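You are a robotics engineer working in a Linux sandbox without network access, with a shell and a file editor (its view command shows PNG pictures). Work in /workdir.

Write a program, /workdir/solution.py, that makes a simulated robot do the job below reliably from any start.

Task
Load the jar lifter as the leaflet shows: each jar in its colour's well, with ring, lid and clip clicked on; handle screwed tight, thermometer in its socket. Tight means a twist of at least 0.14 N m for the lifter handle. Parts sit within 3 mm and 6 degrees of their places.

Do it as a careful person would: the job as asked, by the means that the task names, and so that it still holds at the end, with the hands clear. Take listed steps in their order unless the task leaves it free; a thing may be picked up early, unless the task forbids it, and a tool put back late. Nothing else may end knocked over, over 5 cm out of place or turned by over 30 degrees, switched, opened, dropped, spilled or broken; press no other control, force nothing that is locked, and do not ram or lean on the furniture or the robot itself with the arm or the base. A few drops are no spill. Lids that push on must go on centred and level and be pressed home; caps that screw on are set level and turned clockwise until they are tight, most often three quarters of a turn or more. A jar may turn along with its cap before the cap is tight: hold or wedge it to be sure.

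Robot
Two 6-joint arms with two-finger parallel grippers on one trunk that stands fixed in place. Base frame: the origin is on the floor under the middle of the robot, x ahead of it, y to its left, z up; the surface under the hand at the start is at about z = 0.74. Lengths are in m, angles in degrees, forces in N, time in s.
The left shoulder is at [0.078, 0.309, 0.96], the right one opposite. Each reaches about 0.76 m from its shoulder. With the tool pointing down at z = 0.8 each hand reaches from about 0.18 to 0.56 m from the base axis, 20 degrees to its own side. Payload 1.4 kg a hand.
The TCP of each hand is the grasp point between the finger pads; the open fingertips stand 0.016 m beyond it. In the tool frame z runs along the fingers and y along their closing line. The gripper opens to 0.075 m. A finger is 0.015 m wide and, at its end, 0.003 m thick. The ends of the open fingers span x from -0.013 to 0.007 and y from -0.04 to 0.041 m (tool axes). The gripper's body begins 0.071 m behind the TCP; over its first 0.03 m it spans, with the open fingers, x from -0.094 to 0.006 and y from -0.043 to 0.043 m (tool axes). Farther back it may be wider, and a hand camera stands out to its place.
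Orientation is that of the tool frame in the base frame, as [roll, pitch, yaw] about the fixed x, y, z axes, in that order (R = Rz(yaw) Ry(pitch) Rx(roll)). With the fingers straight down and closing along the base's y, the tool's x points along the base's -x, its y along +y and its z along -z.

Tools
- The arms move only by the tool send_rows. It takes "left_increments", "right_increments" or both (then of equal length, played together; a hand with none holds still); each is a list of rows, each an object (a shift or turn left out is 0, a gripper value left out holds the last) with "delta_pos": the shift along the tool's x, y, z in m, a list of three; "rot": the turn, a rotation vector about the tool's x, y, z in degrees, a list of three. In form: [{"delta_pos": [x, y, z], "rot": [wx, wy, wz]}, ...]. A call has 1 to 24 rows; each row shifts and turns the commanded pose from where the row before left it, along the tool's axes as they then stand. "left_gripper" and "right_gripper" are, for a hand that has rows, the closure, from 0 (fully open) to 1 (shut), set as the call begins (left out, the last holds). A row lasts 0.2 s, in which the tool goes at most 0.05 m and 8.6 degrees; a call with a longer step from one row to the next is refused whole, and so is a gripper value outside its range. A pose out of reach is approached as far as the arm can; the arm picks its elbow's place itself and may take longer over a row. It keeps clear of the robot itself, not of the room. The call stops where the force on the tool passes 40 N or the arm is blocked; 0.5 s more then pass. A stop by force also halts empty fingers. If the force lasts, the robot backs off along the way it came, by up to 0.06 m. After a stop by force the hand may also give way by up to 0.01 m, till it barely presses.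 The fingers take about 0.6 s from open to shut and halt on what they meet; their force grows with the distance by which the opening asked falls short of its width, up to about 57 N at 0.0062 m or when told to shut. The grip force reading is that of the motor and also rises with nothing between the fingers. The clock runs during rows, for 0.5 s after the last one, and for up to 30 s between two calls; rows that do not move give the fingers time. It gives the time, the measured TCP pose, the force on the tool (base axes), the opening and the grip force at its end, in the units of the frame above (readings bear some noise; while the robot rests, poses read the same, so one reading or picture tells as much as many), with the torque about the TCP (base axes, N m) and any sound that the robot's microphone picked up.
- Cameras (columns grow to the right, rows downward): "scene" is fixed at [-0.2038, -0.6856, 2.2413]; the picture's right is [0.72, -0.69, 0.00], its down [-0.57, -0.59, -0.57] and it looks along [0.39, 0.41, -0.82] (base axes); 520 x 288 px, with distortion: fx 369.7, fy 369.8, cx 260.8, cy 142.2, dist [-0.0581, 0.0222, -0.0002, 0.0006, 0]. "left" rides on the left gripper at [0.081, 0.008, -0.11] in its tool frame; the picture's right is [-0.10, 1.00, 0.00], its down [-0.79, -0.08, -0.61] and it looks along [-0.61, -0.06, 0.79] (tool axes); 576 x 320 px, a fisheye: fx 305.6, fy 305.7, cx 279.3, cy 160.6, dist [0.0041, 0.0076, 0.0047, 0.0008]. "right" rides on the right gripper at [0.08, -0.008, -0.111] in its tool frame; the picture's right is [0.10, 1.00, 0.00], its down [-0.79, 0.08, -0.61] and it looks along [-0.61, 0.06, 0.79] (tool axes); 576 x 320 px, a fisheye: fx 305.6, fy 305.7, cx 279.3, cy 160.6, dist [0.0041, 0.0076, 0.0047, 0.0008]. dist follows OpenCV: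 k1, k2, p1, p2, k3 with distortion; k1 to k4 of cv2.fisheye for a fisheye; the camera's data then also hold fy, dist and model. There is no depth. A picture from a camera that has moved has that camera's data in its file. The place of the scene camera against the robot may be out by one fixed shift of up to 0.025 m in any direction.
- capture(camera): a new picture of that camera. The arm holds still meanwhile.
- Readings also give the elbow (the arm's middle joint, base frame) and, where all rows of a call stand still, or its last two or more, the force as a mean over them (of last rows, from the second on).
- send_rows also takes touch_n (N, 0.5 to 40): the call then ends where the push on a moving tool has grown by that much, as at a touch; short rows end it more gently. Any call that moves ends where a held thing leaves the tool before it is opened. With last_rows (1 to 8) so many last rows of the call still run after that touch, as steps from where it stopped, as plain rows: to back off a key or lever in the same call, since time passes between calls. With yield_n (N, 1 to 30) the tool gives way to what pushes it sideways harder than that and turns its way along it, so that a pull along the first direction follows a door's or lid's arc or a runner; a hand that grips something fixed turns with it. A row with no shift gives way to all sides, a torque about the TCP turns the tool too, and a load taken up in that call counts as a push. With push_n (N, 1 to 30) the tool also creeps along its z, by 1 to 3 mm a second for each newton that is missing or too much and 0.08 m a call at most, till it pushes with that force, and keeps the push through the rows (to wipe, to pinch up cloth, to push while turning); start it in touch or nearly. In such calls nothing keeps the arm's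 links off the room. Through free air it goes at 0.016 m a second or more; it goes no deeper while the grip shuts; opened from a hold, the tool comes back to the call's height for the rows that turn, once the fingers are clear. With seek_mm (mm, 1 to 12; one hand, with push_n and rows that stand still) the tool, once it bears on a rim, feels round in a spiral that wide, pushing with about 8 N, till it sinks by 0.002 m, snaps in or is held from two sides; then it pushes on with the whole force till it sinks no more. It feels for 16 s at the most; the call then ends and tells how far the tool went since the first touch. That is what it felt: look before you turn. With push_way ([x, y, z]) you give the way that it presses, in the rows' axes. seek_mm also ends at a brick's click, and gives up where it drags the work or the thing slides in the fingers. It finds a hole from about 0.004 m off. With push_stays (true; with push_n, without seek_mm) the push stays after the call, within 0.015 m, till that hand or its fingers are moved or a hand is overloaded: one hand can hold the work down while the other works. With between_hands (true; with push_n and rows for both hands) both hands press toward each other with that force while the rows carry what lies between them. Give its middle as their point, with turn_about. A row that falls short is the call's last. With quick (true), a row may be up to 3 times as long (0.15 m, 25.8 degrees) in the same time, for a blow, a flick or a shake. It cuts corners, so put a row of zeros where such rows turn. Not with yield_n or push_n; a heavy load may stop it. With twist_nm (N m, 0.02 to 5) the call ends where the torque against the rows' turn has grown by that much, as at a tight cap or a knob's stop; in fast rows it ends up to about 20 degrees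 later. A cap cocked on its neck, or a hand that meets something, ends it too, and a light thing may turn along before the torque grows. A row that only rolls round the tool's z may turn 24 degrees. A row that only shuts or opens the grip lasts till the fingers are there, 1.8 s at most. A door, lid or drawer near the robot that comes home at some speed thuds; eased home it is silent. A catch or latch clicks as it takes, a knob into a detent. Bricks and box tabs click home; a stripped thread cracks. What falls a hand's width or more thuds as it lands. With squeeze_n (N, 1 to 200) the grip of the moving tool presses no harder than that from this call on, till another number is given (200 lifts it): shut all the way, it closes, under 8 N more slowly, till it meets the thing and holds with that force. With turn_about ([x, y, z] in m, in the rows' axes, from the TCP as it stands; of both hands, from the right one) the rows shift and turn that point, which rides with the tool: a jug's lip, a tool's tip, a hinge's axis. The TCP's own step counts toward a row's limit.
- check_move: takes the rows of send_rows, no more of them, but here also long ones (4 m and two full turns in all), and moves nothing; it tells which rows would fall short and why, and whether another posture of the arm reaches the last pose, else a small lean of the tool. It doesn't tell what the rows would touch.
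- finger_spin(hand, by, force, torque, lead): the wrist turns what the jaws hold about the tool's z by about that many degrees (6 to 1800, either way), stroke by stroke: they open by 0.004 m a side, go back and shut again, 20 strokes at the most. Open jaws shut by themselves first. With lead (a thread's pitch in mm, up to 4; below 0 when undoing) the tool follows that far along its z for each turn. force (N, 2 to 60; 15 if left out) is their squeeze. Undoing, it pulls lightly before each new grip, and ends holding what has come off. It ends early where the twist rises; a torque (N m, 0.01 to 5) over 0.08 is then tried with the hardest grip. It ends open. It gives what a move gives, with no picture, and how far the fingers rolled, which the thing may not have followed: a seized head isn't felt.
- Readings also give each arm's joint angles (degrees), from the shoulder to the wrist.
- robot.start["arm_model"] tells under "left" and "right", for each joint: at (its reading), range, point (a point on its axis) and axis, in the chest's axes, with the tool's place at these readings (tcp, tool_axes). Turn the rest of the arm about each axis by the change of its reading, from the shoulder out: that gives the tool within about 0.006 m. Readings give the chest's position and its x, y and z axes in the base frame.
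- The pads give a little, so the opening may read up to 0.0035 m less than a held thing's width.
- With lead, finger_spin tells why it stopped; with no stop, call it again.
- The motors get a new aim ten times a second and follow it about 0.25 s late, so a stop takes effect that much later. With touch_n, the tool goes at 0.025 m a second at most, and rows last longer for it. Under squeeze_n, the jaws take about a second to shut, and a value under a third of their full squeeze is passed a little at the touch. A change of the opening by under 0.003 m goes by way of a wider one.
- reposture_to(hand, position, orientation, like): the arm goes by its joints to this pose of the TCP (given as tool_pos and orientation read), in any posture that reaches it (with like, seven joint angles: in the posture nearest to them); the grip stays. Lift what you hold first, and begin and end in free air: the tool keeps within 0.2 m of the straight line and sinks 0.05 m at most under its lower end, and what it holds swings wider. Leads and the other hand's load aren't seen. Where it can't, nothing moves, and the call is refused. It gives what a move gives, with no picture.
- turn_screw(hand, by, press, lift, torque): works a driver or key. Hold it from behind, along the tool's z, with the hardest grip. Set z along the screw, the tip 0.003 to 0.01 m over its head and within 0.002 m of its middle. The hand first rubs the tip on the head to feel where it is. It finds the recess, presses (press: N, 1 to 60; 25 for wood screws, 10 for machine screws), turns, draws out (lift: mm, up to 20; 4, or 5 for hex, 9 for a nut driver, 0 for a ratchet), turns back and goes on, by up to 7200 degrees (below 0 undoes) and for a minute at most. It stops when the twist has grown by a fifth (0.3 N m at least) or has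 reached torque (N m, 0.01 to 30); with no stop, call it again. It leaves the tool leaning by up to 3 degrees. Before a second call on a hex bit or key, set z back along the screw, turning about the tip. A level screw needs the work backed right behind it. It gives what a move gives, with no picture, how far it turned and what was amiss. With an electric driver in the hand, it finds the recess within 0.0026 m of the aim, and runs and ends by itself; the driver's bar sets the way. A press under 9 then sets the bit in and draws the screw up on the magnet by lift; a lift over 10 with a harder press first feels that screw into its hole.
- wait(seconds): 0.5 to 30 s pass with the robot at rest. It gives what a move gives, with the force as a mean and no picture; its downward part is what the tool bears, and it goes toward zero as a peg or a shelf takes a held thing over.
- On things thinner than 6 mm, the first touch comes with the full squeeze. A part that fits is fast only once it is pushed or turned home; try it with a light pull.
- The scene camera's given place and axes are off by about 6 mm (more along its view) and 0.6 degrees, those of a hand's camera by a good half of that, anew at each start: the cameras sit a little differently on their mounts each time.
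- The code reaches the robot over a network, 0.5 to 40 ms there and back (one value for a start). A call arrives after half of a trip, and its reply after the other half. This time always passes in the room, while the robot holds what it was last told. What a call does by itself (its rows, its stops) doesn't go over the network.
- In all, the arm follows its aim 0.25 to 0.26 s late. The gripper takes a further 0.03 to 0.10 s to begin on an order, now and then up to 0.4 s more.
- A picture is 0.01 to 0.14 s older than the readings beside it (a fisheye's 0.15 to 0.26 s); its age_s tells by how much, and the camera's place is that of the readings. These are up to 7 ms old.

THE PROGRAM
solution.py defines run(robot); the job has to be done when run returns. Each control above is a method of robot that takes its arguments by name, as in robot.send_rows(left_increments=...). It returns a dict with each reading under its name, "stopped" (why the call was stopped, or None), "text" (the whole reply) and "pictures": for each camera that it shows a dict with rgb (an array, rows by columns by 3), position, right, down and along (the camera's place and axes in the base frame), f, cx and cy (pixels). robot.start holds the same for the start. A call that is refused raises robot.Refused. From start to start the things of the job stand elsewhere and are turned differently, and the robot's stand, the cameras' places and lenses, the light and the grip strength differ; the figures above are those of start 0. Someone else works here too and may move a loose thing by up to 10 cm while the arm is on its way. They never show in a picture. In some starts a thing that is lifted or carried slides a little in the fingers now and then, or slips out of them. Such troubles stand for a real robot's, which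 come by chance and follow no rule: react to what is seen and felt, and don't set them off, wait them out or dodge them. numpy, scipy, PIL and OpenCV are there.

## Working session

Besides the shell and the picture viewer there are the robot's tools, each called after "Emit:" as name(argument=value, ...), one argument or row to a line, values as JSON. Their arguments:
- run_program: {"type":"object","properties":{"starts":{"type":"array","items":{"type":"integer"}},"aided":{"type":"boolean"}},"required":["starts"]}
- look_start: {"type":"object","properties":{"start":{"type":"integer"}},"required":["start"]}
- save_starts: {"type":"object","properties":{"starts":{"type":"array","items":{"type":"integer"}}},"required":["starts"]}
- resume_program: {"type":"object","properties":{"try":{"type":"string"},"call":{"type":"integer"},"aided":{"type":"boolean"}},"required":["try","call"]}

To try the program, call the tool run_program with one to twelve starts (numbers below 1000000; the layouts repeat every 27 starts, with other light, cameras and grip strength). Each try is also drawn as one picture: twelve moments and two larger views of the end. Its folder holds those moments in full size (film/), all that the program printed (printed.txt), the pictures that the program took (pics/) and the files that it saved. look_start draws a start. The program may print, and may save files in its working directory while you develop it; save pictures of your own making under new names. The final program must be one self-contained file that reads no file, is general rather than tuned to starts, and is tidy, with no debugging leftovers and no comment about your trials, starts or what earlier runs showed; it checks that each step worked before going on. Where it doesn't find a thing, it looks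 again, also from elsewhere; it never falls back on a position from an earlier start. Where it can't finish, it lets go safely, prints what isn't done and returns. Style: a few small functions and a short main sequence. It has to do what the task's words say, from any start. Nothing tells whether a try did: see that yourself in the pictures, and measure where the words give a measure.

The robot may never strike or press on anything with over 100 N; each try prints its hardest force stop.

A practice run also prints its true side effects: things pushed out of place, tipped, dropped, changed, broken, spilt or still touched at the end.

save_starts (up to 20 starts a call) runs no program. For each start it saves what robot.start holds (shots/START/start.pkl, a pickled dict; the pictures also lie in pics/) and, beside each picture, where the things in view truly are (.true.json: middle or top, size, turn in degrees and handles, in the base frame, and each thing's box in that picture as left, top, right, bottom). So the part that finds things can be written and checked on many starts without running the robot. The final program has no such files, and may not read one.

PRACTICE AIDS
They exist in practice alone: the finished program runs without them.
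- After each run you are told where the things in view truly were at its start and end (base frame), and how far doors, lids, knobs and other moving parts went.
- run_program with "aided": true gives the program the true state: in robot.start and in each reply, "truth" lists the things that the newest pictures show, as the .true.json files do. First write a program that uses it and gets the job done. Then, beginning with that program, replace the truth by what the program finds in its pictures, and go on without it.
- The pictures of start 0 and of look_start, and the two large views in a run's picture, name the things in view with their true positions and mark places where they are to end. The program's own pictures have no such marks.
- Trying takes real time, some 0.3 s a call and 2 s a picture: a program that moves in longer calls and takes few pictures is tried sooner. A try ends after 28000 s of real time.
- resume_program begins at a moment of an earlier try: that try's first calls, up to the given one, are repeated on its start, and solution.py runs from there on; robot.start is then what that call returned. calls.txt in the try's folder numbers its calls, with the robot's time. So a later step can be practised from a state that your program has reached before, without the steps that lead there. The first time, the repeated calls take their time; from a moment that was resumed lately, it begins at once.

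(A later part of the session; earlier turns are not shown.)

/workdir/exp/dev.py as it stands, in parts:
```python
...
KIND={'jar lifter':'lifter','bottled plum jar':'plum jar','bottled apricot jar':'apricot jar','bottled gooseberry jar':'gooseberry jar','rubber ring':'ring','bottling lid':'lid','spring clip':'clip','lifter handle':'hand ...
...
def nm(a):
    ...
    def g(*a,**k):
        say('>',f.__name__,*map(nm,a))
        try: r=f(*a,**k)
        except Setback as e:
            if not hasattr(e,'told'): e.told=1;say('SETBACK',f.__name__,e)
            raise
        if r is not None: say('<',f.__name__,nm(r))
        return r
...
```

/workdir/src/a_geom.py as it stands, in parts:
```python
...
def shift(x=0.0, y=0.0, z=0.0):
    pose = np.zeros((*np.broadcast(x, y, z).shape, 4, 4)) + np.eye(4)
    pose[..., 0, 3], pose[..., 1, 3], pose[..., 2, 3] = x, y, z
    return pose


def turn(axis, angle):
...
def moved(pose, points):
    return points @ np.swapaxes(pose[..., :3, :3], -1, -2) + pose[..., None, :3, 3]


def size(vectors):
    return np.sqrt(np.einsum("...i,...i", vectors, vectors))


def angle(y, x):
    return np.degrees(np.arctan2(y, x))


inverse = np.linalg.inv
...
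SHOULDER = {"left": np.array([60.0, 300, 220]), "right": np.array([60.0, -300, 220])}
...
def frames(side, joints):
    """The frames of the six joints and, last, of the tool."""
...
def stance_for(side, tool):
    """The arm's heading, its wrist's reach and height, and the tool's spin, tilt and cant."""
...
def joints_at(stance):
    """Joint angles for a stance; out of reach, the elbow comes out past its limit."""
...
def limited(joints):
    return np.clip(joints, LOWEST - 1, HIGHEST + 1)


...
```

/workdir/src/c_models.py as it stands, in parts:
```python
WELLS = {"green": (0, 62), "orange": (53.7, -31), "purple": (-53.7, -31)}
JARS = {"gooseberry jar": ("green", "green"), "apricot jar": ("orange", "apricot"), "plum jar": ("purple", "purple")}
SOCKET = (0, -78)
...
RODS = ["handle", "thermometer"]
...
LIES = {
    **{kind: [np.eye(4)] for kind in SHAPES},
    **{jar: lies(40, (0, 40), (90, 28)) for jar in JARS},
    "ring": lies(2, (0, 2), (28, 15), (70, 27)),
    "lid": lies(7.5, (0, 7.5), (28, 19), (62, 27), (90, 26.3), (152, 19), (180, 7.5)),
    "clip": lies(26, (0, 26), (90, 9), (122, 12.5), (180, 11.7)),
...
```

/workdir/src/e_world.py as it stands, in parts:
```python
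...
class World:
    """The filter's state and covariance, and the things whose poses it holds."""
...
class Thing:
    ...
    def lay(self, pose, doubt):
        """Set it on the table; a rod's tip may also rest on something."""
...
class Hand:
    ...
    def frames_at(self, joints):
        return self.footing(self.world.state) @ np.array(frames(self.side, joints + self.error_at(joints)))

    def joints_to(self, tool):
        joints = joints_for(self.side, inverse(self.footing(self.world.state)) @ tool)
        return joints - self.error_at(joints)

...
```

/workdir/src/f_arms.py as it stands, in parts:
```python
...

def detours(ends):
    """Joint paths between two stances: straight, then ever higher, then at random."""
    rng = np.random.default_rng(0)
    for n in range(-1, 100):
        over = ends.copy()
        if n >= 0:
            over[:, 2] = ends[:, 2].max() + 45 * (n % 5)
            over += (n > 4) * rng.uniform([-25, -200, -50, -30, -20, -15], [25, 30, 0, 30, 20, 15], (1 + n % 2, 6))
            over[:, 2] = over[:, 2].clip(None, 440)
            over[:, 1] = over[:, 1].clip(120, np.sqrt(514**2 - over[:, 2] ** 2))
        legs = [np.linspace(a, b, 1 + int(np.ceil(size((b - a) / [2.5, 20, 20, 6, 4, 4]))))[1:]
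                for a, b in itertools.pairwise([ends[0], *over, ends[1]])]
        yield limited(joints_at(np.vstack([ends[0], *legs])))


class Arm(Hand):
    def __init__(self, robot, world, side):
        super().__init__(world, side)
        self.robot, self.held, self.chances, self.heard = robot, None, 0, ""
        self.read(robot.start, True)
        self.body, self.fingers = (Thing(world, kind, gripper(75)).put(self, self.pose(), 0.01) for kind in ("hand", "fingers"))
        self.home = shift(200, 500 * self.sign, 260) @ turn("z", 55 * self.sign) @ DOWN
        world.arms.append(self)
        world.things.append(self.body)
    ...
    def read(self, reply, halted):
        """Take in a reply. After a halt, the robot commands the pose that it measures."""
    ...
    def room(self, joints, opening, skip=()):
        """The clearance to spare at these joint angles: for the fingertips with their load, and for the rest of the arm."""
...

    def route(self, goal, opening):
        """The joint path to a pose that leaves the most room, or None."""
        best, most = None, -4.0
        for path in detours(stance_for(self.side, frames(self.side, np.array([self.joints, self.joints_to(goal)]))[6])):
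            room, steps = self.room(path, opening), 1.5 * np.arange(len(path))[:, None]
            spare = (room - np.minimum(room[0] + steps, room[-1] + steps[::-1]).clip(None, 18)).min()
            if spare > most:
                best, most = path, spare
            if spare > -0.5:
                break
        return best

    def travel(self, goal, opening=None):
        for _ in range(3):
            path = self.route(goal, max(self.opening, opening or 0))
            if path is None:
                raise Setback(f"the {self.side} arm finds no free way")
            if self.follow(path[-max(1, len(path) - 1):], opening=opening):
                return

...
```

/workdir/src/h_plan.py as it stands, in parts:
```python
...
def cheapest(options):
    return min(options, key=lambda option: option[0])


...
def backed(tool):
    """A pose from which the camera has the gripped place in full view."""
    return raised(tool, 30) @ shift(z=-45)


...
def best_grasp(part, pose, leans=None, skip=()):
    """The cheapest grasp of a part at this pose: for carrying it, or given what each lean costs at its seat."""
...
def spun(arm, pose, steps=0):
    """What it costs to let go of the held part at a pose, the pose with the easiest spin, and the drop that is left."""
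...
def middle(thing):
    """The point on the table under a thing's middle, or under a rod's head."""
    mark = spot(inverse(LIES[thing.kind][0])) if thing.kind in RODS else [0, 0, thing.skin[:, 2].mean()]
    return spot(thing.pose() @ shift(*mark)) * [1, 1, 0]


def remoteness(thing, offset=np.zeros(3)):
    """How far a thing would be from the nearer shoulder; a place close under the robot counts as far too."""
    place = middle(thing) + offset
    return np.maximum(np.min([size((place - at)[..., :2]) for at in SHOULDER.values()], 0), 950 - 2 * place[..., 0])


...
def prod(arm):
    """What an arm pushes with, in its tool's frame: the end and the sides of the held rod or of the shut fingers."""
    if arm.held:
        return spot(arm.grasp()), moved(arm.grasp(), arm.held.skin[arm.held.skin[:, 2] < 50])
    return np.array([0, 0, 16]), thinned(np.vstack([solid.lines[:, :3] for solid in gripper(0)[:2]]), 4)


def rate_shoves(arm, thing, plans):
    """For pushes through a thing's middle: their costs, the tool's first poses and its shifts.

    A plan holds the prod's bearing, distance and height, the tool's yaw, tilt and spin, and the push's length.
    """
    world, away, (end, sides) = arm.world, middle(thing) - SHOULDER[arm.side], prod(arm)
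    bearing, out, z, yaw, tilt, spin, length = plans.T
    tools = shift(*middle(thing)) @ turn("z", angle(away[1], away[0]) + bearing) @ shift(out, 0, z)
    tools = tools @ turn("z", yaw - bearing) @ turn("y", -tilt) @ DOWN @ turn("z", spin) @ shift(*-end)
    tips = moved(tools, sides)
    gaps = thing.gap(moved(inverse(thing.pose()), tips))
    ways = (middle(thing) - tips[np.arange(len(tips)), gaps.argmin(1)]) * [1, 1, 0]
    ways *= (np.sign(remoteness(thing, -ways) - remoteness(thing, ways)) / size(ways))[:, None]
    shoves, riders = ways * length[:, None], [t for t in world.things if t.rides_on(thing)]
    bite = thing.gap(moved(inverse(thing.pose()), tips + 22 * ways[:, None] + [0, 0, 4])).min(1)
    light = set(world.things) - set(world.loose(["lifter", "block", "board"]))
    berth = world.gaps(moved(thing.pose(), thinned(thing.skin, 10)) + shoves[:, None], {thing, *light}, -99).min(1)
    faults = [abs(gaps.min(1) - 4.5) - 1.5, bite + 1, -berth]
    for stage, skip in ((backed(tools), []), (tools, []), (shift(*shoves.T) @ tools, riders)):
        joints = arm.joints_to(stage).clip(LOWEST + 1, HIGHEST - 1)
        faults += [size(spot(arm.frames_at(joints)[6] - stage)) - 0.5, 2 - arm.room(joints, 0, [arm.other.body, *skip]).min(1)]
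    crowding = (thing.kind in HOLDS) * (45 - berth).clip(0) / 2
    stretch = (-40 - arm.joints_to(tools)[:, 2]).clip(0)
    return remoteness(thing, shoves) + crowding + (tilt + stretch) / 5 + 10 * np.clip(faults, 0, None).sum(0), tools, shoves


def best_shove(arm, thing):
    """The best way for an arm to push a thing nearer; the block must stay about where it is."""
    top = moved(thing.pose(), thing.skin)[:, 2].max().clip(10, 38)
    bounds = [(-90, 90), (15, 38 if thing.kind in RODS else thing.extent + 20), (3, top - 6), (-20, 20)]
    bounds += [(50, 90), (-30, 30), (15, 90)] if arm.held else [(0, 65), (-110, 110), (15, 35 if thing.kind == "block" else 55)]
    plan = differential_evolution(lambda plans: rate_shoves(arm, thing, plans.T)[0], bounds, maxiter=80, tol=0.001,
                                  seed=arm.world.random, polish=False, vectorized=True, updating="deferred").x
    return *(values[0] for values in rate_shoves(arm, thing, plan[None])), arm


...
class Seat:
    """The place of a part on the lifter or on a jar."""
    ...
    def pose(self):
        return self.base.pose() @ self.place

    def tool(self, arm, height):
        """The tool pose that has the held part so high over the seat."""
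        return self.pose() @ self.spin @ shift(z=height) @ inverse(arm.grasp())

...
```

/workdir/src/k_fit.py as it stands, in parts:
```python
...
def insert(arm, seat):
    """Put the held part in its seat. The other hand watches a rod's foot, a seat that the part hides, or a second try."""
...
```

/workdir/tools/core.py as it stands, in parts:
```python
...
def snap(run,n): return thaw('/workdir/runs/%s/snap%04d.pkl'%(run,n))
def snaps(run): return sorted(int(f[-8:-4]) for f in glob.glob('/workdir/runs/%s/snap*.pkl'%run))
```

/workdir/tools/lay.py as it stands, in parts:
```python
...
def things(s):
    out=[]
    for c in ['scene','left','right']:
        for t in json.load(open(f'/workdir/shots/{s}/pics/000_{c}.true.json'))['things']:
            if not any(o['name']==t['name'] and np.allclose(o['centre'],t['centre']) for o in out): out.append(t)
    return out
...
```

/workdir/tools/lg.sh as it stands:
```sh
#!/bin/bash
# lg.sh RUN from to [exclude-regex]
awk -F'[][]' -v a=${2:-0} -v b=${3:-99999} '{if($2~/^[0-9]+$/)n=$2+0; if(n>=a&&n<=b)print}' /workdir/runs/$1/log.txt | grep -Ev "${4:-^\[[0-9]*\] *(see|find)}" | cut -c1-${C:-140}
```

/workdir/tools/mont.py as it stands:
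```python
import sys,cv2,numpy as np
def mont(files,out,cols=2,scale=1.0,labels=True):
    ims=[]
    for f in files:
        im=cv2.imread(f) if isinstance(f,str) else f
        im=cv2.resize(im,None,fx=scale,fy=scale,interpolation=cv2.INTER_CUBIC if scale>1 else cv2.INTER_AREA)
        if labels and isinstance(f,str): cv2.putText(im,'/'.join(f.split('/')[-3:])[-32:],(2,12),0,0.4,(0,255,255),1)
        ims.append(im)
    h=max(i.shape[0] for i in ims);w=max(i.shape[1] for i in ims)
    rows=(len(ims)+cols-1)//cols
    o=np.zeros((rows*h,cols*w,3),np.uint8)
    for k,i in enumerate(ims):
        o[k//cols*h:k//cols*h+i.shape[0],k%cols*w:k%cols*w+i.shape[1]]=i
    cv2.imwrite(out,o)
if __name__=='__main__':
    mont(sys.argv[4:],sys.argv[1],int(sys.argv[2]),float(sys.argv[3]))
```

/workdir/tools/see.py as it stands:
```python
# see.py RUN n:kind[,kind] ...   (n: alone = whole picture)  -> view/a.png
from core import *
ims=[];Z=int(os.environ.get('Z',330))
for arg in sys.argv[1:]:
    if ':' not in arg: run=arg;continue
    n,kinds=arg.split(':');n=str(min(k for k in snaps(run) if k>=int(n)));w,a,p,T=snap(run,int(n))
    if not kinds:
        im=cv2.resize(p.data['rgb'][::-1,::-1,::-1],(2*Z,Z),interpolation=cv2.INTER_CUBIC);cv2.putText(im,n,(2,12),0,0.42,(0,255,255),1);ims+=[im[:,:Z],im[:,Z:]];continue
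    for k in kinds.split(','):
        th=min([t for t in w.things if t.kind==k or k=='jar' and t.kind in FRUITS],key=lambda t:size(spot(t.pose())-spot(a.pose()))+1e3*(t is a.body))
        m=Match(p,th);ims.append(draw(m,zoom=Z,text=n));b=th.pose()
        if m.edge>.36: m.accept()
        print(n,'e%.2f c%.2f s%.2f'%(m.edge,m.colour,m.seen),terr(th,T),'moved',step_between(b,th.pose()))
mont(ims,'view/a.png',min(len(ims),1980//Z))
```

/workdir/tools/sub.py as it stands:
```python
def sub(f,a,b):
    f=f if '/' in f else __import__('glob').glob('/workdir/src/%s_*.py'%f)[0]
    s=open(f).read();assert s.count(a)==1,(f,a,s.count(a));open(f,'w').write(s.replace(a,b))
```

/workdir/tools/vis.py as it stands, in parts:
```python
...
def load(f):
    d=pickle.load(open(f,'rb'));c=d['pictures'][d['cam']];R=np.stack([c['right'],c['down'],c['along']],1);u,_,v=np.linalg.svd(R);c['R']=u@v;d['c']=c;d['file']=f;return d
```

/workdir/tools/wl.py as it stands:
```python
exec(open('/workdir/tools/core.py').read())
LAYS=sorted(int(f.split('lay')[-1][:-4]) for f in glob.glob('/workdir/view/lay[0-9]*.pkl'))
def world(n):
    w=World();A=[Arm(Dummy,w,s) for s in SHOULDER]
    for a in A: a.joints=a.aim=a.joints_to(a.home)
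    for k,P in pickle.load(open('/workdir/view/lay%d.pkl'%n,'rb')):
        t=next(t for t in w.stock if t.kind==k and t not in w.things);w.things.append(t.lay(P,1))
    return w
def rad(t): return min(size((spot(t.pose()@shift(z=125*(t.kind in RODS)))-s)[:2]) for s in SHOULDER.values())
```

```bash
cd /workdir && python3 - <<'E'
exec(open('/workdir/tools/sub.py').read())
sub('f','''            spare = (room - np.minimum(room[0] + steps, room[-1] + steps[::-1]).clip(None, 18)).min()
''','''            wanted = np.minimum(room[0] + steps, room[-1] + steps[::-1]).clip(None, 18)
            spare = np.min((room - wanted) / np.where(room > 2, 4, 1))
''')
sub('f','if spare > -0.5:','if spare > -0.3:')
E
C=150 tools/lg.sh 032_start132 936 1010 'find|see . [^t]' | head -16; echo; C=150 tools/lg.sh 032_start135 455 510 'find|see . [^g]' | head -24; echo; C=150 tools/lg.sh 032_start141 940 1000 'find|see . [^c]' | head -30; echo; C=150 tools/lg.sh 032_start143 930 1040 'find|see' | head -12;echo; C=150 tools/lg.sh 032_start144 150 175 'find|see . [^h]' | head -12
```

```text
[936] < release T
[936] SEATED [clip/goos] [0.0 0.0 0.0 0.0 -0.0 -0.0]
[936] < fill T
[936] > fill [thermometer/lift]
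[936] > pick thermometer <R w13 lean-7 c1.1> 0
[941]  see R thermometer T m0.69 c0.84 s0.91 z0.8 [0.5 0.6 -0.7 0.2 0.2] err[-11.2 -7.7 1.8] at[640 -140 12] t82/84.1 y-143
[943]  see R thermometer T m0.63 c0.93 s0.93 z1.4 [0.6 0.6 -1.0 0.4 0.3] err[-10.4 -7.1 1.3] at[640 -140 12] t82/83.7 y-143
[949]  see R thermometer T m0.53 c0.65 s0.91 z1.4 [0.4 0.3 -0.6 0.2 0.1] err[-10.2 -6.8 1.0] at[640 -140 12] t82/83.4 y-143
[954] JOLT m0.52 R thermometer T m0.66 c0.76 s0.89 z1.1 [4.7 4.3 -2.8 1.1 0.8] err[-6.5 -3.5 -0.4] at[640 -140 12] t82/82.1 y-143
[959]  see R thermometer T m0.63 c0.67 s0.93 z1.1 [0.2 0.4 0.0 -0.0 -0.0] err[-6.2 -4.0 -0.4] at[640 -139 12] t82/82.1 y-143
[959] AT [0.0 -1.0 0.7 -0.8 -1.6 -0.2] q [16 64 -35 -57 19 11] cant6 droop [-4.9 0.5 2.7 -0.2 0.3 0.3]
[962] JOLT m0.57 R thermometer T m0.69 c0.89 s0.77 z1.9 [7.9 8.2 -1.6 -1.0 2.4] err[-3.5 0.3 -1.2] at[636 -140 47] t82/81.0 y-142
[962] JOLT m0.70 R block T m0.83 c0.65 s0.23 z1.4 [-1.5 0.5 0.0 -0.0 -0.0] err[-12.1 -6.3 -0.0] at[625 -250 19] t0/0.1 y-90
[962] > put_down R 
[966]  see R thermometer T m0.78 c0.91 s0.77 z0.9 [0.1 0.3 -1.4 -0.5 -2.0] err[-7.8 -1.5 -9.3] at[289 -433 57] t86/81.7 y166
[968] > release R [259 -496 3] .. R

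[459] < release T
[459] SEATED [apricot jar/lift] [-0.0 0.0 -0.0 0.0 0.0 -0.0]
[459] < fill T
[459] > fill [gooseberry jar/lift]
[459] > pick gooseberry jar <L w56 lean35 c0.8> 0
[462]  see L gooseberry jar T m0.49 c0.62 s0.83 z1.4 [1.0 0.0 -0.0 0.0 -0.0] err[-12.5 6.9 0.5] at[674 255 41] t0/0.0 y-72
[464]  see L gooseberry jar T m0.63 c0.43 s0.90 z3.1 [-1.0 0.2 0.0 0.0 -0.0] err[-13.5 7.1 0.5] at[674 255 41] t0/0.0 y-72
[470]  see L gooseberry jar T m0.62 c0.30 s1.00 z1.9 [0.1 0.2 0.0 0.0 0.0] err[-13.4 7.2 0.5] at[674 255 41] t0/0.0 y-72
[473]  see L gooseberry jar T m0.58 c0.30 s1.00 z1.9 [0.0 -0.1 -0.0 -0.0 0.0] err[-13.4 7.1 0.5] at[674 255 41] t0/0.0 y-72
[478]  see L gooseberry jar T m0.60 c0.31 s0.95 z1.4 [0.1 0.0 0.0 0.0 -0.0] err[-13.3 7.2 0.5] at[674 255 41] t0/0.0 y-72
[478] AT [2.2 1.5 -0.5 0.2 -1.4 0.4] q [-4 62 -35 -66 1 1] cant0 droop [1.8 -1.8 5.4 -0.0 -0.4 -0.3]
[481]  see L gooseberry jar T m0.60 c0.35 s0.81 z0.3 [-0.4 0.0 -0.4 0.1 0.3] err[-12.6 5.7 1.8] at[661 257 63] t4/3.9 y-72
[481] > put_down L 
[485]  see L gooseberry jar T m0.60 c0.31 s0.81 z0.3 [0.1 -0.0 -0.1 0.0 0.0] err[-9.3 4.2 0.8] at[510 -11 69] t2/2.2 y-130
[487] > release L [503 -13 0] .. L
[491]  see L gooseberry jar T m0.62 c0.36 s0.80 z2.6 [-2.7 2.4 0.0 -0.0 0.0] err[-11.1 5.0 0.5] at[511 -16 41] t0/0.0 y-131
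[493]  see L gooseberry jar T m0.72 c0.70 s0.67 z1.5 [-0.3 -0.0 0.0 -0.0 -0.0] err[-11.4 5.0 0.5] at[511 -16 41] t0/0.0 y-131
[493] < release T
[494]  see L gooseberry jar T m0.72 c0.70 s0.67 z0.4 [-0.2 0.2 0.0 -0.0 -0.0] err[-11.6 5.1 0.5] at[511 -16 41] t0/0.0 y-131
[494] > pick gooseberry jar <R w56 lean-15 c3.3> 2
[500]  see R gooseberry jar F m0.08 c0.00 s1.00 z0.5 [0.0 0.0 0.0 0.0 0.0] err[16.4 -58.9 0.5] at[483 48 41] t0/0.0 y-131
[500] SETBACK pick the gooseberry jar is not where it was

[940]  see R clip1 T m0.60 c0.40 s0.87 z0.2 [-0.0 -0.1 0.0 0.1 0.1] err[-6.0 0.8 -1.3] at[395 -41 99] t0/1.1 y-102
[940] < release T
[940] SEATED [clip/goos] [0.0 0.0 0.0 0.0 -0.0 0.0]
[940] < fill T
[940] > fill [clip/apri]
[940] > pick clip2 <L w20 lean25 c0.4> 0
[945]  see L clip2 T m0.80 c0.90 s1.00 z0.7 [0.0 0.0 -0.0 0.0 0.0] err[-7.1 1.4 -0.0] at[617 302 19] t0/0.0 y67
[947]  see L clip2 T m0.75 c0.83 s1.00 z0.8 [0.0 -0.0 -0.0 0.0 0.0] err[-7.1 1.3 -0.0] at[617 302 19] t0/0.0 y67
[950]  see L clip2 T m0.65 c0.68 s0.95 z2.2 [0.0 0.0 -0.0 0.0 0.0] err[-7.1 1.4 -0.0] at[617 302 19] t0/0.0 y67
[954]  see L clip2 T m0.66 c0.72 s0.95 z2.0 [-0.0 -0.0 0.0 0.0 0.0] err[-7.1 1.3 -0.0] at[617 302 19] t0/0.0 y67
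[954] AT [-0.2 0.5 -0.2 0.6 0.2 0.9] q [1 60 -31 -53 -9 -22] cant0 droop [1.2 -1.6 -5.0 -0.0 0.2 0.1]
[957]  see L clip2 T m0.71 c0.71 s0.84 z1.3 [0.9 0.7 -0.4 1.5 0.3] err[-6.4 3.1 1.2] at[613 303 55] t1/1.8 y67
[957] > put_down L 
[960]  see L clip2 T m0.75 c0.84 s0.84 z0.6 [-0.7 0.1 0.2 0.2 0.9] err[-7.9 1.9 -0.1] at[452 335 58] t1/0.6 y84
[962] > release L [442 337 0] .. L
[966]  see L clip2 T m0.70 c0.81 s1.00 z0.6 [0.9 0.4 -0.0 0.0 0.0] err[-8.0 2.0 -0.0] at[451 335 19] t0/0.0 y84
[968]  see L clip2 T m0.74 c0.90 s1.00 z0.8 [-0.1 0.2 0.0 0.0 0.0] err[-8.1 2.2 -0.0] at[451 335 19] t0/0.0 y84
[968] < release T
[969]  see L clip2 T m0.75 c0.91 s1.00 z0.2 [0.0 0.1 -0.0 -0.0 0.0] err[-8.1 2.2 -0.0] at[451 335 19] t0/0.0 y84
[969] > pick clip2 <L w15 lean10 c0.3> 2
[972]  see L clip2 T m0.78 c0.76 s1.00 z0.8 [-0.1 -0.0 -0.0 -0.0 -0.0] err[-8.2 2.2 -0.0] at[451 335 19] t0/0.0 y84
[974]  see L clip2 T m0.72 c0.68 s1.00 z0.6 [0.0 0.0 -0.0 -0.0 0.0] err[-8.2 2.2 -0.0] at[451 335 19] t0/0.0 y84
[980]  see L clip2 T m0.73 c0.47 s1.00 z0.5 [-0.1 0.1 -0.0 -0.0 -0.0] err[-8.2 2.3 -0.0] at[451 335 19] t0/0.0 y84
[983]  see L clip2 T m0.71 c0.44 s1.00 z0.8 [0.0 0.0 -0.0 -0.0 -0.0] err[-8.2 2.3 -0.0] at[451 335 19] t0/0.0 y84
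[983] AT [-0.2 -0.2 0.2 0.6 -0.1 -1.1] q [6 37 11 -51 11 76] cant0 droop [-0.2 -1.1 -3.4 0.2 0.4 -0.0]
[986]  see L clip2 T m0.83 c0.76 s0.55 z1.0 [0.1 -0.1 -1.0 -1.5 0.3] err[-7.2 1.9 -0.1] at[446 335 60] t1/1.8 y83
[986] > insert L [clip/apri]
[988]  !! stopped in row 16 (left hand): the held thing left the tool; the commanded pose is now the ['heard: thud']
[988] SETBACK insert the clip slipped out
[993] > survey 

[930]  !! ['heard: snap']
[930] HOME T [1.4 1.5 -1.4 0.2 -0.1 -0.1] Fz [1.9 5.7] snap
[931] HOME T [-0.2 0.9 -1.3 0.2 0.1 -0.2] Fz [3.9] snap
[931] > release L [286 -89 80] .. L
[937] < release T
[937] SEATED [clip/apri] [0.0 0.0 0.0 -0.0 0.0 0.0]
[937] < fill T
[937] > fill [clip/plum]
[937] > uncover clip0
[937] > rake clip0
[937] SHOVE L r501 c552 [7.6 38.7] tilt0
[937] SHOVE R r501 c539 [26.9 46.7] tilt7

[152] > pick handle <R w14 lean91 c0.1> 0
[155]  see R handle T m0.63 c0.43 s0.69 z1.2 [-0.0 -1.3 -0.9 -0.2 -0.3] err[-14.3 1.6 0.2] at[355 -383 16] t90/89.7 y50
[157]  see R handle T m0.65 c0.72 s0.59 z0.7 [-0.0 -0.1 -0.3 -0.1 -0.1] err[-14.3 1.7 0.0] at[355 -383 16] t90/89.7 y50
[162]  see R handle T m0.64 c0.62 s0.59 z2.4 [-0.0 -0.2 0.0 -0.0 -0.0] err[-14.3 1.7 0.0] at[355 -383 16] t90/89.7 y50
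[165]  see R handle T m0.68 c0.54 s0.59 z1.7 [0.0 0.1 -0.0 0.0 0.0] err[-14.3 1.7 0.0] at[355 -383 16] t90/89.7 y50
[167]  see R handle T m0.69 c0.58 s0.60 z1.6 [0.0 0.1 0.1 0.0 0.0] err[-14.3 1.8 0.1] at[355 -383 16] t90/89.8 y50
[167] AT [0.4 -1.7 -0.4 0.4 -0.6 0.2] q [-20 33 25 -63 -1 -15] cant1 droop [0.1 -0.6 -0.8 0.1 0.1 0.0]
[169]  !! stopped in row 12 (right hand): the held thing left the tool; the commanded pose is now th []
[169] SETBACK pick the handle slipped out
[174] > survey 
```

```bash
cd /workdir && C=150 tools/lg.sh 032_start132 968 980 'find|see . [^t]' | head -8; C=150 tools/lg.sh 032_start143 937 1040 'see' | grep -Ev 'find [^c]' | head -24;  python3 - <<'E'
import sys;sys.path.insert(0,'/workdir/tools')
from core import *
for k in snaps('032_start141'):
    if k>986:
        print(k,[(t['centre'],t['tilt']) for t in pickle.load(gzip.open('runs/032_start141/snap%04d.pkl'%k))['truth'] if 'clip' in t['name'] and abs(t['centre'][0]-.598)>.002 and t['centre'][2]<.838])
E
Z=330 python3 tools/see.py 032_start135 500: 032_start137 769: 032_start139 631:
```

```text
[968] > release R [259 -496 3] .. R
[972] JOLT m0.57 R thermometer T m0.78 c0.90 s0.98 z1.1 [-6.9 -2.5 -0.0 -1.4 0.0] err[-12.0 -1.7 -1.6] at[286 -438 12] t82/83.3 y172
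[974]  see R thermometer T m0.81 c0.87 s1.00 z1.2 [0.2 -0.2 0.0 0.2 -0.0] err[-11.9 -2.7 -1.6] at[286 -438 12] t82/83.2 y172
[974] < release T
[974] > survey 
[937] < release T
[937] SEATED [clip/apri] [0.0 0.0 0.0 -0.0 0.0 0.0]
[937] < fill T
[937] > fill [clip/plum]
[937] > uncover clip0
[937] > rake clip0
[937] SHOVE L r501 c552 [7.6 38.7] tilt0
[937] SHOVE R r501 c539 [26.9 46.7] tilt7
[937] SETBACK rake the clip can't be drawn nearer
[946] > survey 
[969] find clip0 T 0.73 err[1.3 0.2 -0.0] at[223 103 19] t0/0.0 y-92
[969] > pick clip0 <L w20 lean-25 c1.7> 0
[983] AT [-0.6 0.2 0.3 0.5 0.3 1.0] q [-33 42 13 -29 -15 32] cant0 droop [-1.9 0.6 1.8 -0.4 0.1 0.0]
[986] > put_down L 
[992] > release L [388 259 0] .. L
[998] < release T
[999] > pick clip0 <L w15 lean30 c0.9> 2
[1009] AT [-0.1 1.1 -0.2 0.1 0.2 0.1] q [-8 19 47 -90 4 11] cant0 droop [-0.2 0.8 2.2 -0.2 -0.2 -0.1]
[1012] > insert L [clip/plum]
[1028] AIM [1.0 -1.3 26.9 -0.1 -0.1 -1.1] calls 9
[1030]  !! ['heard: snap']
[1030] HOME T [1.1 1.2 -0.7 0.2 -0.0 0.1] Fz [3.8] snap
[1031] HOME T [0.8 0.9 -0.7 0.2 -0.0 0.0] Fz [5.5] snap
[1031] > release L [296 17 80] .. L
997 [([0.175, 0.319, 0.749], 90)]
999 [([0.175, 0.319, 0.749], 90)]
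1002 [([0.175, 0.319, 0.749], 90)]
1004 [([0.175, 0.319, 0.749], 90)]
1006 [([0.175, 0.319, 0.749], 90)]
1011 [([0.175, 0.319, 0.749], 90)]
1013 [([0.175, 0.319, 0.749], 90)]
1016 [([0.175, 0.319, 0.749], 90)]
1018 [([0.175, 0.319, 0.749], 90)]
1020 [([0.175, 0.319, 0.749], 90)]
```

View /workdir/view/a.png

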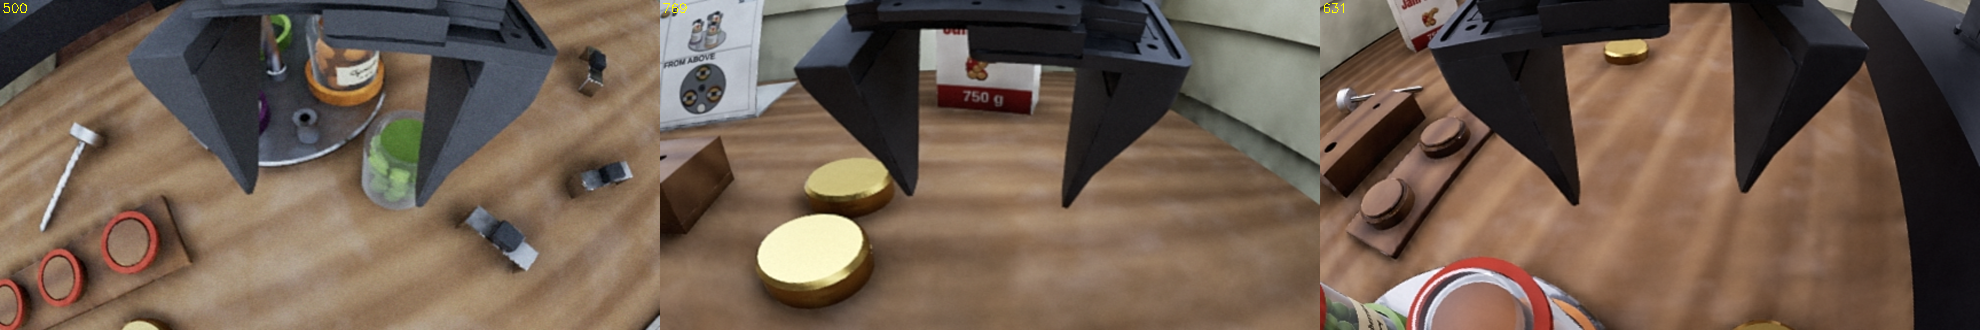

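```bash
cd /workdir && cat > tools/q6.py <<'E'
import sys,re;sys.path.insert(0,'/workdir/tools')
from core import *
R=[]
for d in sorted(glob.glob('/workdir/runs/02[89]_*')+glob.glob('/workdir/runs/03*')):
    run=d.split('/')[-1];L=pickle.load(open(d+'/log.pkl','rb'));txt=open(d+'/log.txt').read();ev=[]
    for n,kw,r in L:
        if r['stopped'] and 'left the tool' in r['stopped']:
            side='left' if 'left hand' in r['stopped'] else 'right';k=[m[1] for m in re.findall(r'\[(\d+)\] > pick (\D+?)\d? <',txt) if int(m[0])<n]
            if k: ev.append((n,k[-1],np.array(r[side+'_tool_pos'])*1000-[0,0,770],'nat'))
    for m in re.finditer(r'\[(\d+)\] DROP (\D+?)\d? \[(.*?)\]',txt): ev.append((int(m[1]),m[2],np.array(m[3].split(),float),'inj'))
    S=snaps(run)
    def seen(ks,kind): return [(np.array(t['centre'])*1000-[0,0,740],t['tilt']) for k in ks for t in pickle.load(gzip.open(d+'/snap%04d.pkl'%k))['truth'] if KIND.get(t['name'])==kind]
    for n,kind,p,how in ev:
        if kind not in sys.argv[1:]: continue
        B=seen([k for k in S if k<n][::2],kind);A=[(a,t) for a,t in seen([k for k in S if k>n+2][:10],kind) if min(size(a-b) for b,_ in B)>6]
        if A: R.append((kind,p[2],how,run[2:],p.round().astype(int),A[-1][0].round().astype(int),'d%.0f'%size((A[-1][0]-p)[:2]),A[-1][1]))
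for r in sorted(R,key=lambda r:r[:2]): print(r[0],*r[2:])
E
python3 tools/q6.py clip lid
```

```text
clip inj 1_start116 [ 610 -169   39] [ 637 -133    9] d45 90
clip inj 1_start107 [342 422  46] [346 423  19] d4 0
clip inj 1_start110 [442 191  51] [439 182  19] d10 0
clip inj 1_start112 [408 185  52] [423 187  19] d16 0
clip nat 1_start110 [ 308 -282   53] [ 298 -294   19] d15 0
clip inj 1_start118 [523 482  56] [563 541   9] d71 90
clip nat 1_start111 [491 271  58] [487 274  19] d5 0
clip nat 0_start88 [369 382  58] [325  90 128] d295 2
clip inj 1_start107 [397 316  59] [401 316  19] d4 0
clip inj 9_start2 [401 135  70] [398 130  19] d6 0
clip inj 1_start106 [365 114  75] [428 138   9] d68 90
clip inj 1_start109 [391 105  80] [503  98   9] d112 90
clip inj 1_start110 [ 333 -109   85] [ 313 -155   19] d50 180
clip inj 9_start2 [ 329 -102   87] [ 354 -215    9] d115 90
clip inj 9_start8 [400  -3  88] [562 -52   9] d170 90
clip inj 9_start22 [497   9  92] [538 -20  19] d50 180
clip inj 1_start111 [457  94  93] [463  90  19] d7 0
clip inj 9_start3 [365  24  98] [408  49  25] d50 11
clip inj 9_start8 [544 -22 100] [534  50   9] d73 90
clip inj 9_start3 [393  61 101] [406  38  49] d27 54
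clip inj 1_start117 [348 118 101] [268 173   9] d97 90
clip inj 1_start118 [374 -63 102] [388 -44  30] d23 22
clip inj 9_start26 [420 114 106] [424 115  19] d5 0
clip inj 9_start22 [468 161 112] [508 148   9] d42 90
clip inj 9_start26 [293  13 115] [302  25  31] d15 0
clip inj 9_start15 [277 132 122] [273 262   9] d130 90
clip inj 9_start25 [470 167 122] [422 106   9] d78 90
clip inj 9_start15 [412  57 123] [419  68  19] d13 0
clip inj 9_start1 [429 247 124] [627 224  19] d199 0
clip inj 9_start24 [450 235 126] [514 354  19] d135 180
clip inj 9_start24 [451 122 126] [510 160   9] d70 90
clip inj 9_start1 [402 136 126] [412 133  19] d10 0
clip inj 9_start18 [363  61 126] [364  62  19] d1 0
clip inj 9_start18 [394 129 127] [546 195  19] d166 180
clip inj 1_start108 [472 246 128] [485 242  19] d13 0
clip inj 1_start116 [417 159 128] [415 161  19] d3 0
clip inj 1_start114 [566 158 129] [556 206  19] d49 180
clip inj 1_start105 [405 341 129] [416 343  19] d11 0
clip inj 1_start118 [382 396 129] [391 399  19] d9 0
clip inj 1_start106 [478  86 130] [497  96  19] d21 0
clip inj 1_start105 [455 372 131] [467 372  19] d12 0
clip inj 1_start112 [414 344 131] [431 344  19] d17 0
clip inj 1_start114 [515 118 132] [650 -42   9] d210 90
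clip inj 1_start105 [410 316 132] [474 302  19] d66 0
clip nat 8_start60 [552 169 152] [508 221   9] d68 90
clip inj 9_start25 [400  32 171] [419  34  36] d19 9
clip nat 0_start104 [258 366 269] [325 -32 126] d404 1
clip nat 2_start141 [360 434 278] [175 319   9] d218 90
clip nat 0_start88 [458 541 283] [504 471  19] d84 180
clip inj 1_start109 [420 208 300] [459 201   9] d39 90
clip inj 1_start117 [397  75 301] [638 198  19] d270 0
lid nat 1_start111 [ 440 -373   23] [ 443 -372    7] d3 0
lid inj 1_start111 [ 445 -228   58] [ 448 -232    7] d5 0
lid inj 9_start8 [ 511 -250   69] [ 512 -244    7] d7 0
lid inj 9_start2 [ 501 -127   71] [ 493 -135   22] d12 37
lid inj 1_start105 [ 497 -271   74] [ 525 -268    7] d28 0
lid inj 9_start1 [ 377 -265   82] [ 382 -265   20] d5 32
lid inj 9_start18 [ 415 -128   83] [ 414 -129   31] d1 0
lid inj 9_start18 [425 -29  85] [424 -29  31] d1 0
lid inj 9_start26 [340 -65  85] [346 -61  16] d7 19
lid inj 9_start25 [ 408 -156   89] [ 425 -153   12] d18 9
lid inj 9_start25 [ 466 -122   90] [ 491 -127   21] d26 141
lid inj 9_start8 [ 448 -239   91] [ 426 -238    7] d22 0
lid inj 9_start22 [ 479 -120   92] [ 489 -157   24] d38 44
lid inj 1_start118 [509 -93  92] [522 -86   7] d15 0
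lid inj 1_start106 [ 382 -149   95] [ 419 -143    7] d37 0
lid inj 9_start2 [ 507 -104   96] [450 -38   7] d87 180
lid inj 9_start24 [ 318 -167   96] [ 348 -248    7] d86 0
lid inj 9_start3 [ 454 -131   99] [ 456 -134    7] d4 0
lid inj 9_start3 [380 -75 101] [396 -90  16] d22 21
lid inj 9_start22 [415  -1 108] [422  -7  29] d9 22
lid inj 9_start24 [ 408 -113  113] [ 426 -103    7] d21 0
lid inj 9_start26 [330 -33 114] [350 -28  29] d20 22
lid inj 9_start15 [338  20 115] [351  19  35] d13 0
lid inj 9_start1 [341  29 123] [356  42  29] d20 22
lid inj 9_start15 [ 514 -146  124] [ 524 -146    7] d10 0
lid nat 0_start92 [ 421 -529  163] [295 -55  95] d491 0
```

```bash
cd /workdir && python3 - <<'E'
exec(open('/workdir/tools/sub.py').read())
s=open('src/f_arms.py').read()
a=s.index('def detours');b=s.index('class Arm')
s=s[:a]+'''def detours(ends, rises):
    """Joint paths between two stances: straight, or rising at some shares of the way, and then also astray."""
    rng, options = np.random.default_rng(0), [ends]
    for lift, share, stray in itertools.product(range(0, 200, 22), rises, (0, 0.1, 0.3, 1)):
        foot = ends[0] + share * (ends[1] - ends[0]) * [1, 1, 0, 1, 1, 1]
        over = [foot, ends[1]] + stray * rng.uniform([-25, -200, 0, -30, -20, -15], [25, 60, 0, 30, 20, 15], (2, 6))
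        over[:, 2] = min(440, ends[:, 2].max() + lift)
        over[:, 1] = over[:, 1].clip(120, np.sqrt(514**2 - over[:, 2] ** 2))
        options.append([ends[0], foot, *over, ends[1]])
    for stances in options:
        legs = [np.linspace(a, b, 1 + int(np.ceil(size((b - a) / [2.5, 20, 20, 6, 4, 4]))))[1:] for a, b in itertools.pairwise(stances)]
        yield limited(joints_at(np.vstack([ends[0], *legs])))


'''+s[b:]
a=s.index('    def route');b=s.index('    def travel')
s=s[:a]+'''    def route(self, goal, opening):
        """A short joint path to a pose that leaves room, or None. A load is carried low, lest it fall far."""
        ends = stance_for(self.side, frames(self.side, np.array([self.joints, self.joints_to(goal)]))[6])
        paths, best, least = list(detours(ends, (0, 0.3, 0.5, 0.7) if self.held else (0, 0))), None, np.inf
        tolls = [np.sum(2 + bool(self.held) * frames(self.side, path)[6][:, 2, 3] / 40) for path in paths]
        for n in itertools.takewhile(lambda n: tolls[n] < least, np.argsort(tolls, kind="stable")):
            room, steps = self.room(paths[n], opening), 1.5 * np.arange(len(paths[n]))[:, None]
            wanted = np.minimum(room[0] + steps, room[-1] + steps[::-1]).clip(None, 18)
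            lack = np.max((wanted - room) / np.where(room > 2, 4, 1), initial=0)
            if lack < 4 and tolls[n] + 25 * lack**2 < least:
                best, least = paths[n], tolls[n] + 25 * lack**2
        return best

'''+s[b:]
open('src/f_arms.py','w').write(s)
E
cat > tools/q7.py <<'E'
# routes for the carries of a run
import sys,re;sys.path.insert(0,'/workdir/tools')
from core import *
src=open('/workdir/bak/src_032/f_arms.py').read();g=dict(globals());exec(src,g);old=g['Arm'].route
for run in sys.argv[1:]:
  for n,k,b in re.findall(r'\[(\d+)\] > insert . \[(.*?)/(.*?)\]',open('/workdir/runs/%s/log.txt'%run).read()):
    if int(n) not in snaps(run): continue
    w,a,p,T=snap(run,int(n));base=next(t for t in w.stock if t.kind.startswith(b))
    seat=Seat(k,base,WELLS[JARS[k][0]] if k in JARS else SOCKET if k=='thermometer' else (0,0));seat.spin=inverse(seat.pose())@spun(a,seat.pose())[1];goal=seat.tool(a,seat.entry+25);o=[]
    for f in (old,Arm.route):
        t0=time.time();path=f(a,goal,a.opening);t0=time.time()-t0
        if path is None: o.append('None');continue
        z=(a.frames_at(path)[6])[:,2,3];r=a.room(path,a.opening).min(1);o.append('n%2d z%3.0f/%3.0f room%3.0f end%3.0f %.1fs'%(len(z),z.mean(),z.max(),r[2:-3].min(),r[-1],t0))
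    print(run[-3:],k[:5].ljust(5),' | '.join(o))
E
python3 tools/q7.py 032_start141 032_start132 032_start133 | head -34
```

```text
141 handl n53 z156/208 room 22 end 24 0.1s | n53 z156/208 room 22 end 24 1.1s
141 goose n37 z170/219 room 39 end 10 0.7s | n28 z157/172 room 19 end 10 0.7s
141 apric n62 z243/291 room 28 end 15 0.3s | n43 z176/226 room 13 end 15 3.0s
141 plum  n11 z115/117 room 25 end 14 0.0s | n10 z109/116 room 17 end 14 0.1s
141 ring  n22 z107/135 room 19 end 20 0.0s | n22 z107/135 room 19 end 20 0.1s
141 ring  n38 z208/269 room 18 end 21 0.4s | n21 z115/136 room 17 end 21 0.2s
141 ring  n65 z250/328 room 20 end 21 0.4s | n53 z171/220 room 23 end 21 1.8s
141 lid   n16 z128/141 room 28 end 20 0.0s | n17 z101/140 room 19 end 20 0.1s
141 lid   n41 z169/202 room 19 end 17 0.1s | n32 z144/166 room 16 end 17 0.5s
141 lid   n67 z270/318 room 19 end 20 1.0s | n57 z213/234 room 16 end 20 2.8s
141 clip  n31 z167/176 room 25 end 25 0.0s | n31 z119/175 room 25 end 25 0.1s
141 clip  n70 z299/350 room 29 end 12 0.3s | n47 z166/242 room 18 end 12 0.8s
132 handl n38 z191/250 room 25 end 23 0.0s | n35 z173/227 room 18 end 23 0.8s
132 plum  n53 z176/205 room 26 end 15 0.4s | n37 z182/200 room 12 end 15 2.9s
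132 apric n41 z133/157 room 23 end 16 0.3s | n26 z109/115 room 18 end 16 0.3s
132 goose n70 z241/291 room 11 end  6 3.1s | n60 z226/318 room  7 end  6 3.9s
132 ring  n32 z130/134 room 19 end 22 0.0s | n32 z105/134 room 19 end 22 0.1s
132 ring  n43 z221/263 room 30 end 20 0.3s | n29 z115/136 room 12 end 20 0.5s
132 ring  n63 z255/306 room 23 end  7 0.2s | n46 z152/161 room  9 end  7 0.7s
132 lid   n41 z136/142 room 24 end 20 0.0s | n37 z101/139 room 17 end 20 0.1s
132 lid   n54 z238/275 room 34 end 21 0.4s | n48 z143/189 room 25 end 21 0.8s
132 lid   n57 z253/317 room 28 end 11 0.2s | n41 z152/166 room 19 end 11 0.8s
132 clip  n22 z130/172 room 23 end 12 0.0s | n22 z130/172 room 23 end 12 0.1s
132 clip  n30 z166/176 room 25 end 12 0.0s | n26 z132/174 room 14 end 12 0.1s
132 clip  n33 z225/264 room 43 end 25 0.0s | n31 z176/240 room 21 end 25 0.5s
133 handl n58 z195/236 room 42 end 24 0.1s | n55 z176/227 room 33 end 24 1.5s
133 plum  n40 z208/239 room 23 end 12 0.2s | n35 z184/207 room 20 end 12 1.5s
133 apric n14 z108/116 room 19 end 17 0.0s | n14 z108/116 room 19 end 17 0.1s
133 goose None | n40 z165/232 room  9 end  4 2.3s
133 goose None | n50 z165/232 room 10 end  4 3.2s
133 goose None | n50 z166/233 room 10 end  4 3.4s
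133 goose None | n51 z180/228 room  3 end  1 2.7s
133 goose None | n54 z181/229 room  3 end  2 2.9s
```

```bash
cd /workdir && python3 - <<'E'
exec(open('/workdir/tools/sub.py').read())
sub('f','foot = ends[0] + share * (ends[1] - ends[0]) * [1, 1, 0, 1, 1, 1]','foot = ends[0] + (ends[1] - ends[0]) * np.minimum(1, share * np.array([1, 1, 0, 2, 2, 2]))')
E
python3 tools/q7.py 032_start141 032_start132 032_start133 | head -30 | sed 's/.*|//' | paste - - -
```

```text
 n53 z156/208 room 22 end 24 1.1s	 n28 z157/172 room 19 end 10 0.6s	 n48 z140/225 room 13 end 15 2.8s
 n10 z109/116 room 17 end 14 0.1s	 n22 z107/135 room 19 end 20 0.1s	 n21 z104/133 room 18 end 21 0.1s
 n55 z125/223 room 14 end 21 1.8s	 n17 z110/140 room 17 end 20 0.2s	 n32 z144/166 room 16 end 17 0.6s
 n57 z213/234 room 16 end 20 3.8s	 n33 z109/175 room 17 end 25 0.1s	 n51 z151/242 room 18 end 12 0.9s
 n35 z173/227 room 18 end 23 1.2s	 n37 z182/200 room 12 end 15 4.0s	 n28 z108/117 room 23 end 16 0.2s
 n64 z173/286 room  6 end  6 4.5s	 n33 z101/134 room 20 end 22 0.1s	 n30 z113/136 room 12 end 20 0.7s
 n46 z152/161 room  9 end  7 0.9s	 n37 z101/139 room 17 end 20 0.1s	 n48 z140/189 room 25 end 21 1.1s
 n41 z152/166 room 19 end 11 1.1s	 n22 z130/172 room 23 end 12 0.1s	 n26 z132/174 room 14 end 12 0.1s
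 n31 z176/240 room 21 end 25 0.8s	 n55 z176/227 room 33 end 24 1.4s	 n35 z184/207 room 20 end 12 1.7s
 n14 z108/116 room 19 end 17 0.1s	 n39 z192/209 room  7 end  4 3.3s	 n50 z196/210 room  7 end  4 3.9s
```

```bash
cd /workdir && python3 - <<'E'
exec(open('/workdir/tools/sub.py').read())
sub('h','''    world, away, (end, sides) = arm.world, middle(thing) - SHOULDER[arm.side], prod(arm)
''','''    world, (end, sides) = arm.world, prod(arm)
''')
sub('h','''turn("z", angle(away[1], away[0]) + bearing) @ shift(out, 0, z)''','''turn("z", bearing) @ shift(out, 0, z)''')
sub('h','''    """The best way for an arm to push a thing nearer; the block must stay about where it is."""
    top = moved(thing.pose(), thing.skin)[:, 2].max().clip(10, 38)
    bounds = [(-90, 90), (15, 38 if thing.kind in RODS else thing.extent + 20), (3, top - 6), (-20, 20)]
    bounds += [(50, 90), (-30, 30), (15, 90)] if arm.held else [(0, 65), (-110, 110), (15, 35 if thing.kind == "block" else 55)]
''','''    """The best way for an arm to push a thing into easier reach; the block must stay about where it is."""
    top, (x, y, _) = moved(thing.pose(), thing.skin)[:, 2].max().clip(10, 38), middle(thing) - SHOULDER[arm.side]
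    bearings, yaws, tilts, spins = angle(y, x) + [-90, 90], angle(y, x) + [-20, 20], (0, 65), (-110, 110)
    if arm.held:
        tilts, spins = (50, 90), (-30, 30)
    elif middle(thing)[0] < 260:
        bearings, yaws, tilts, spins = (100, 260), (-60, 60), (-60, 0), (-180, 180)
    lengths = (15, 90 if arm.held else 35 if thing.kind == "block" else 55)
    bounds = [bearings, (15, 38 if thing.kind in RODS else thing.extent + 20), (3, top - 6), yaws, tilts, spins, lengths]
''')
E
cat > tools/q8.py <<'E'
exec(open('/workdir/tools/wl.py').read())
w=World();A=[Arm(Dummy,w,s) for s in SHOULDER]
for a in A: a.joints=a.aim=a.joints_to(a.home)
w.things.append(w.lifter.lay(shift(330),1))
for kind,li in [('clip',1),('lid',0)]:
    part=next(t for t in w.stock if t.kind==kind);w.things.append(part)
    for x,y,yaw in [(175,319,0),(175,319,90),(175,319,200),(160,319,40),(184,100,0),(200,0,90),(175,500,120),(223,-30,0)]:
        part.lay(shift(x,y)@turn('z',yaw)@LIES[kind][li],1);t0=time.time()
        c,tool,sh,a=cheapest(best_shove(a,part) for a in A)
        print(kind,x,y,yaw,nm(a),'over %.0f'%(c-remoteness(part,sh)),sh[:2].round(),'tilt%.0f'%np.degrees(np.arccos(-tool[2,2])),a.joints_to(tool).round(),a.route(backed(tool),0) is not None,'grasp %.1f'%best_grasp(part,part.pose()).cost)
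    w.things.remove(part)
E
python3 tools/q8.py
```

```text
clip 175 319 0 L over -10 [52.0 17.0] tilt50 [-10.0  45.0  40.0 -35.0  -5.0 -74.0] True grasp inf
clip 175 319 90 L over -11 [55.0  3.0] tilt55 [ -0.0  42.0  41.0 -32.0  24.0  99.0] True grasp inf
clip 175 319 200 L over -12 [55.0 -3.0] tilt60 [  15.0   49.0   35.0  -25.0  -10.0 -110.0] True grasp inf
clip 160 319 40 L over -2 [54.0  5.0] tilt51 [  10.0   42.0   40.0  -31.0   -5.0 -101.0] True grasp inf
clip 184 100 0 L over -5 [51.0 20.0] tilt45 [-41.0  41.0  29.0 -48.0 -40.0 -33.0] True grasp inf
clip 200 0 90 L over 53 [51.0 18.0] tilt41 [-54.0  49.0   5.0 -37.0 -39.0 -53.0] True grasp inf
clip 175 500 120 L over -1 [ 53.0 -14.0] tilt46 [ 52.0  45.0  23.0 -38.0  37.0  43.0] True grasp 3.1
clip 223 -30 0 R over 62 [ 45.0 -31.0] tilt34 [ 54.0  44.0  14.0 -44.0  32.0  30.0] True grasp inf
lid 175 319 0 L over -11 [51.0 18.0] tilt60 [ -7.0  48.0  37.0 -27.0  15.0 108.0] True grasp inf
lid 175 319 90 L over -8 [ 51.0 -19.0] tilt49 [ 15.0  45.0  40.0 -38.0  16.0  58.0] True grasp inf
lid 175 319 200 L over -12 [52.0 17.0] tilt60 [ -8.0  48.0  38.0 -27.0  16.0 109.0] True grasp inf
lid 160 319 40 L over -9 [ 26.0 -48.0] tilt46 [ 20.0  44.0  39.0 -39.0  16.0  47.0] True grasp inf
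lid 184 100 0 L over 3 [55.0  2.0] tilt59 [-33.0  45.0  33.0 -41.0 -50.0 -72.0] True grasp inf
lid 200 0 90 R over 35 [53.0 16.0] tilt49 [ 53.0  50.0   9.0 -40.0  46.0  49.0] True grasp inf
lid 175 500 120 L over -11 [55.0  0.0] tilt54 [ 50.0  55.0  13.0 -25.0  36.0  51.0] True grasp 4.0
lid 223 -30 0 R over 46 [38.0  3.0] tilt38 [ 46.0  30.0  39.0 -71.0  38.0  37.0] True grasp inf
```

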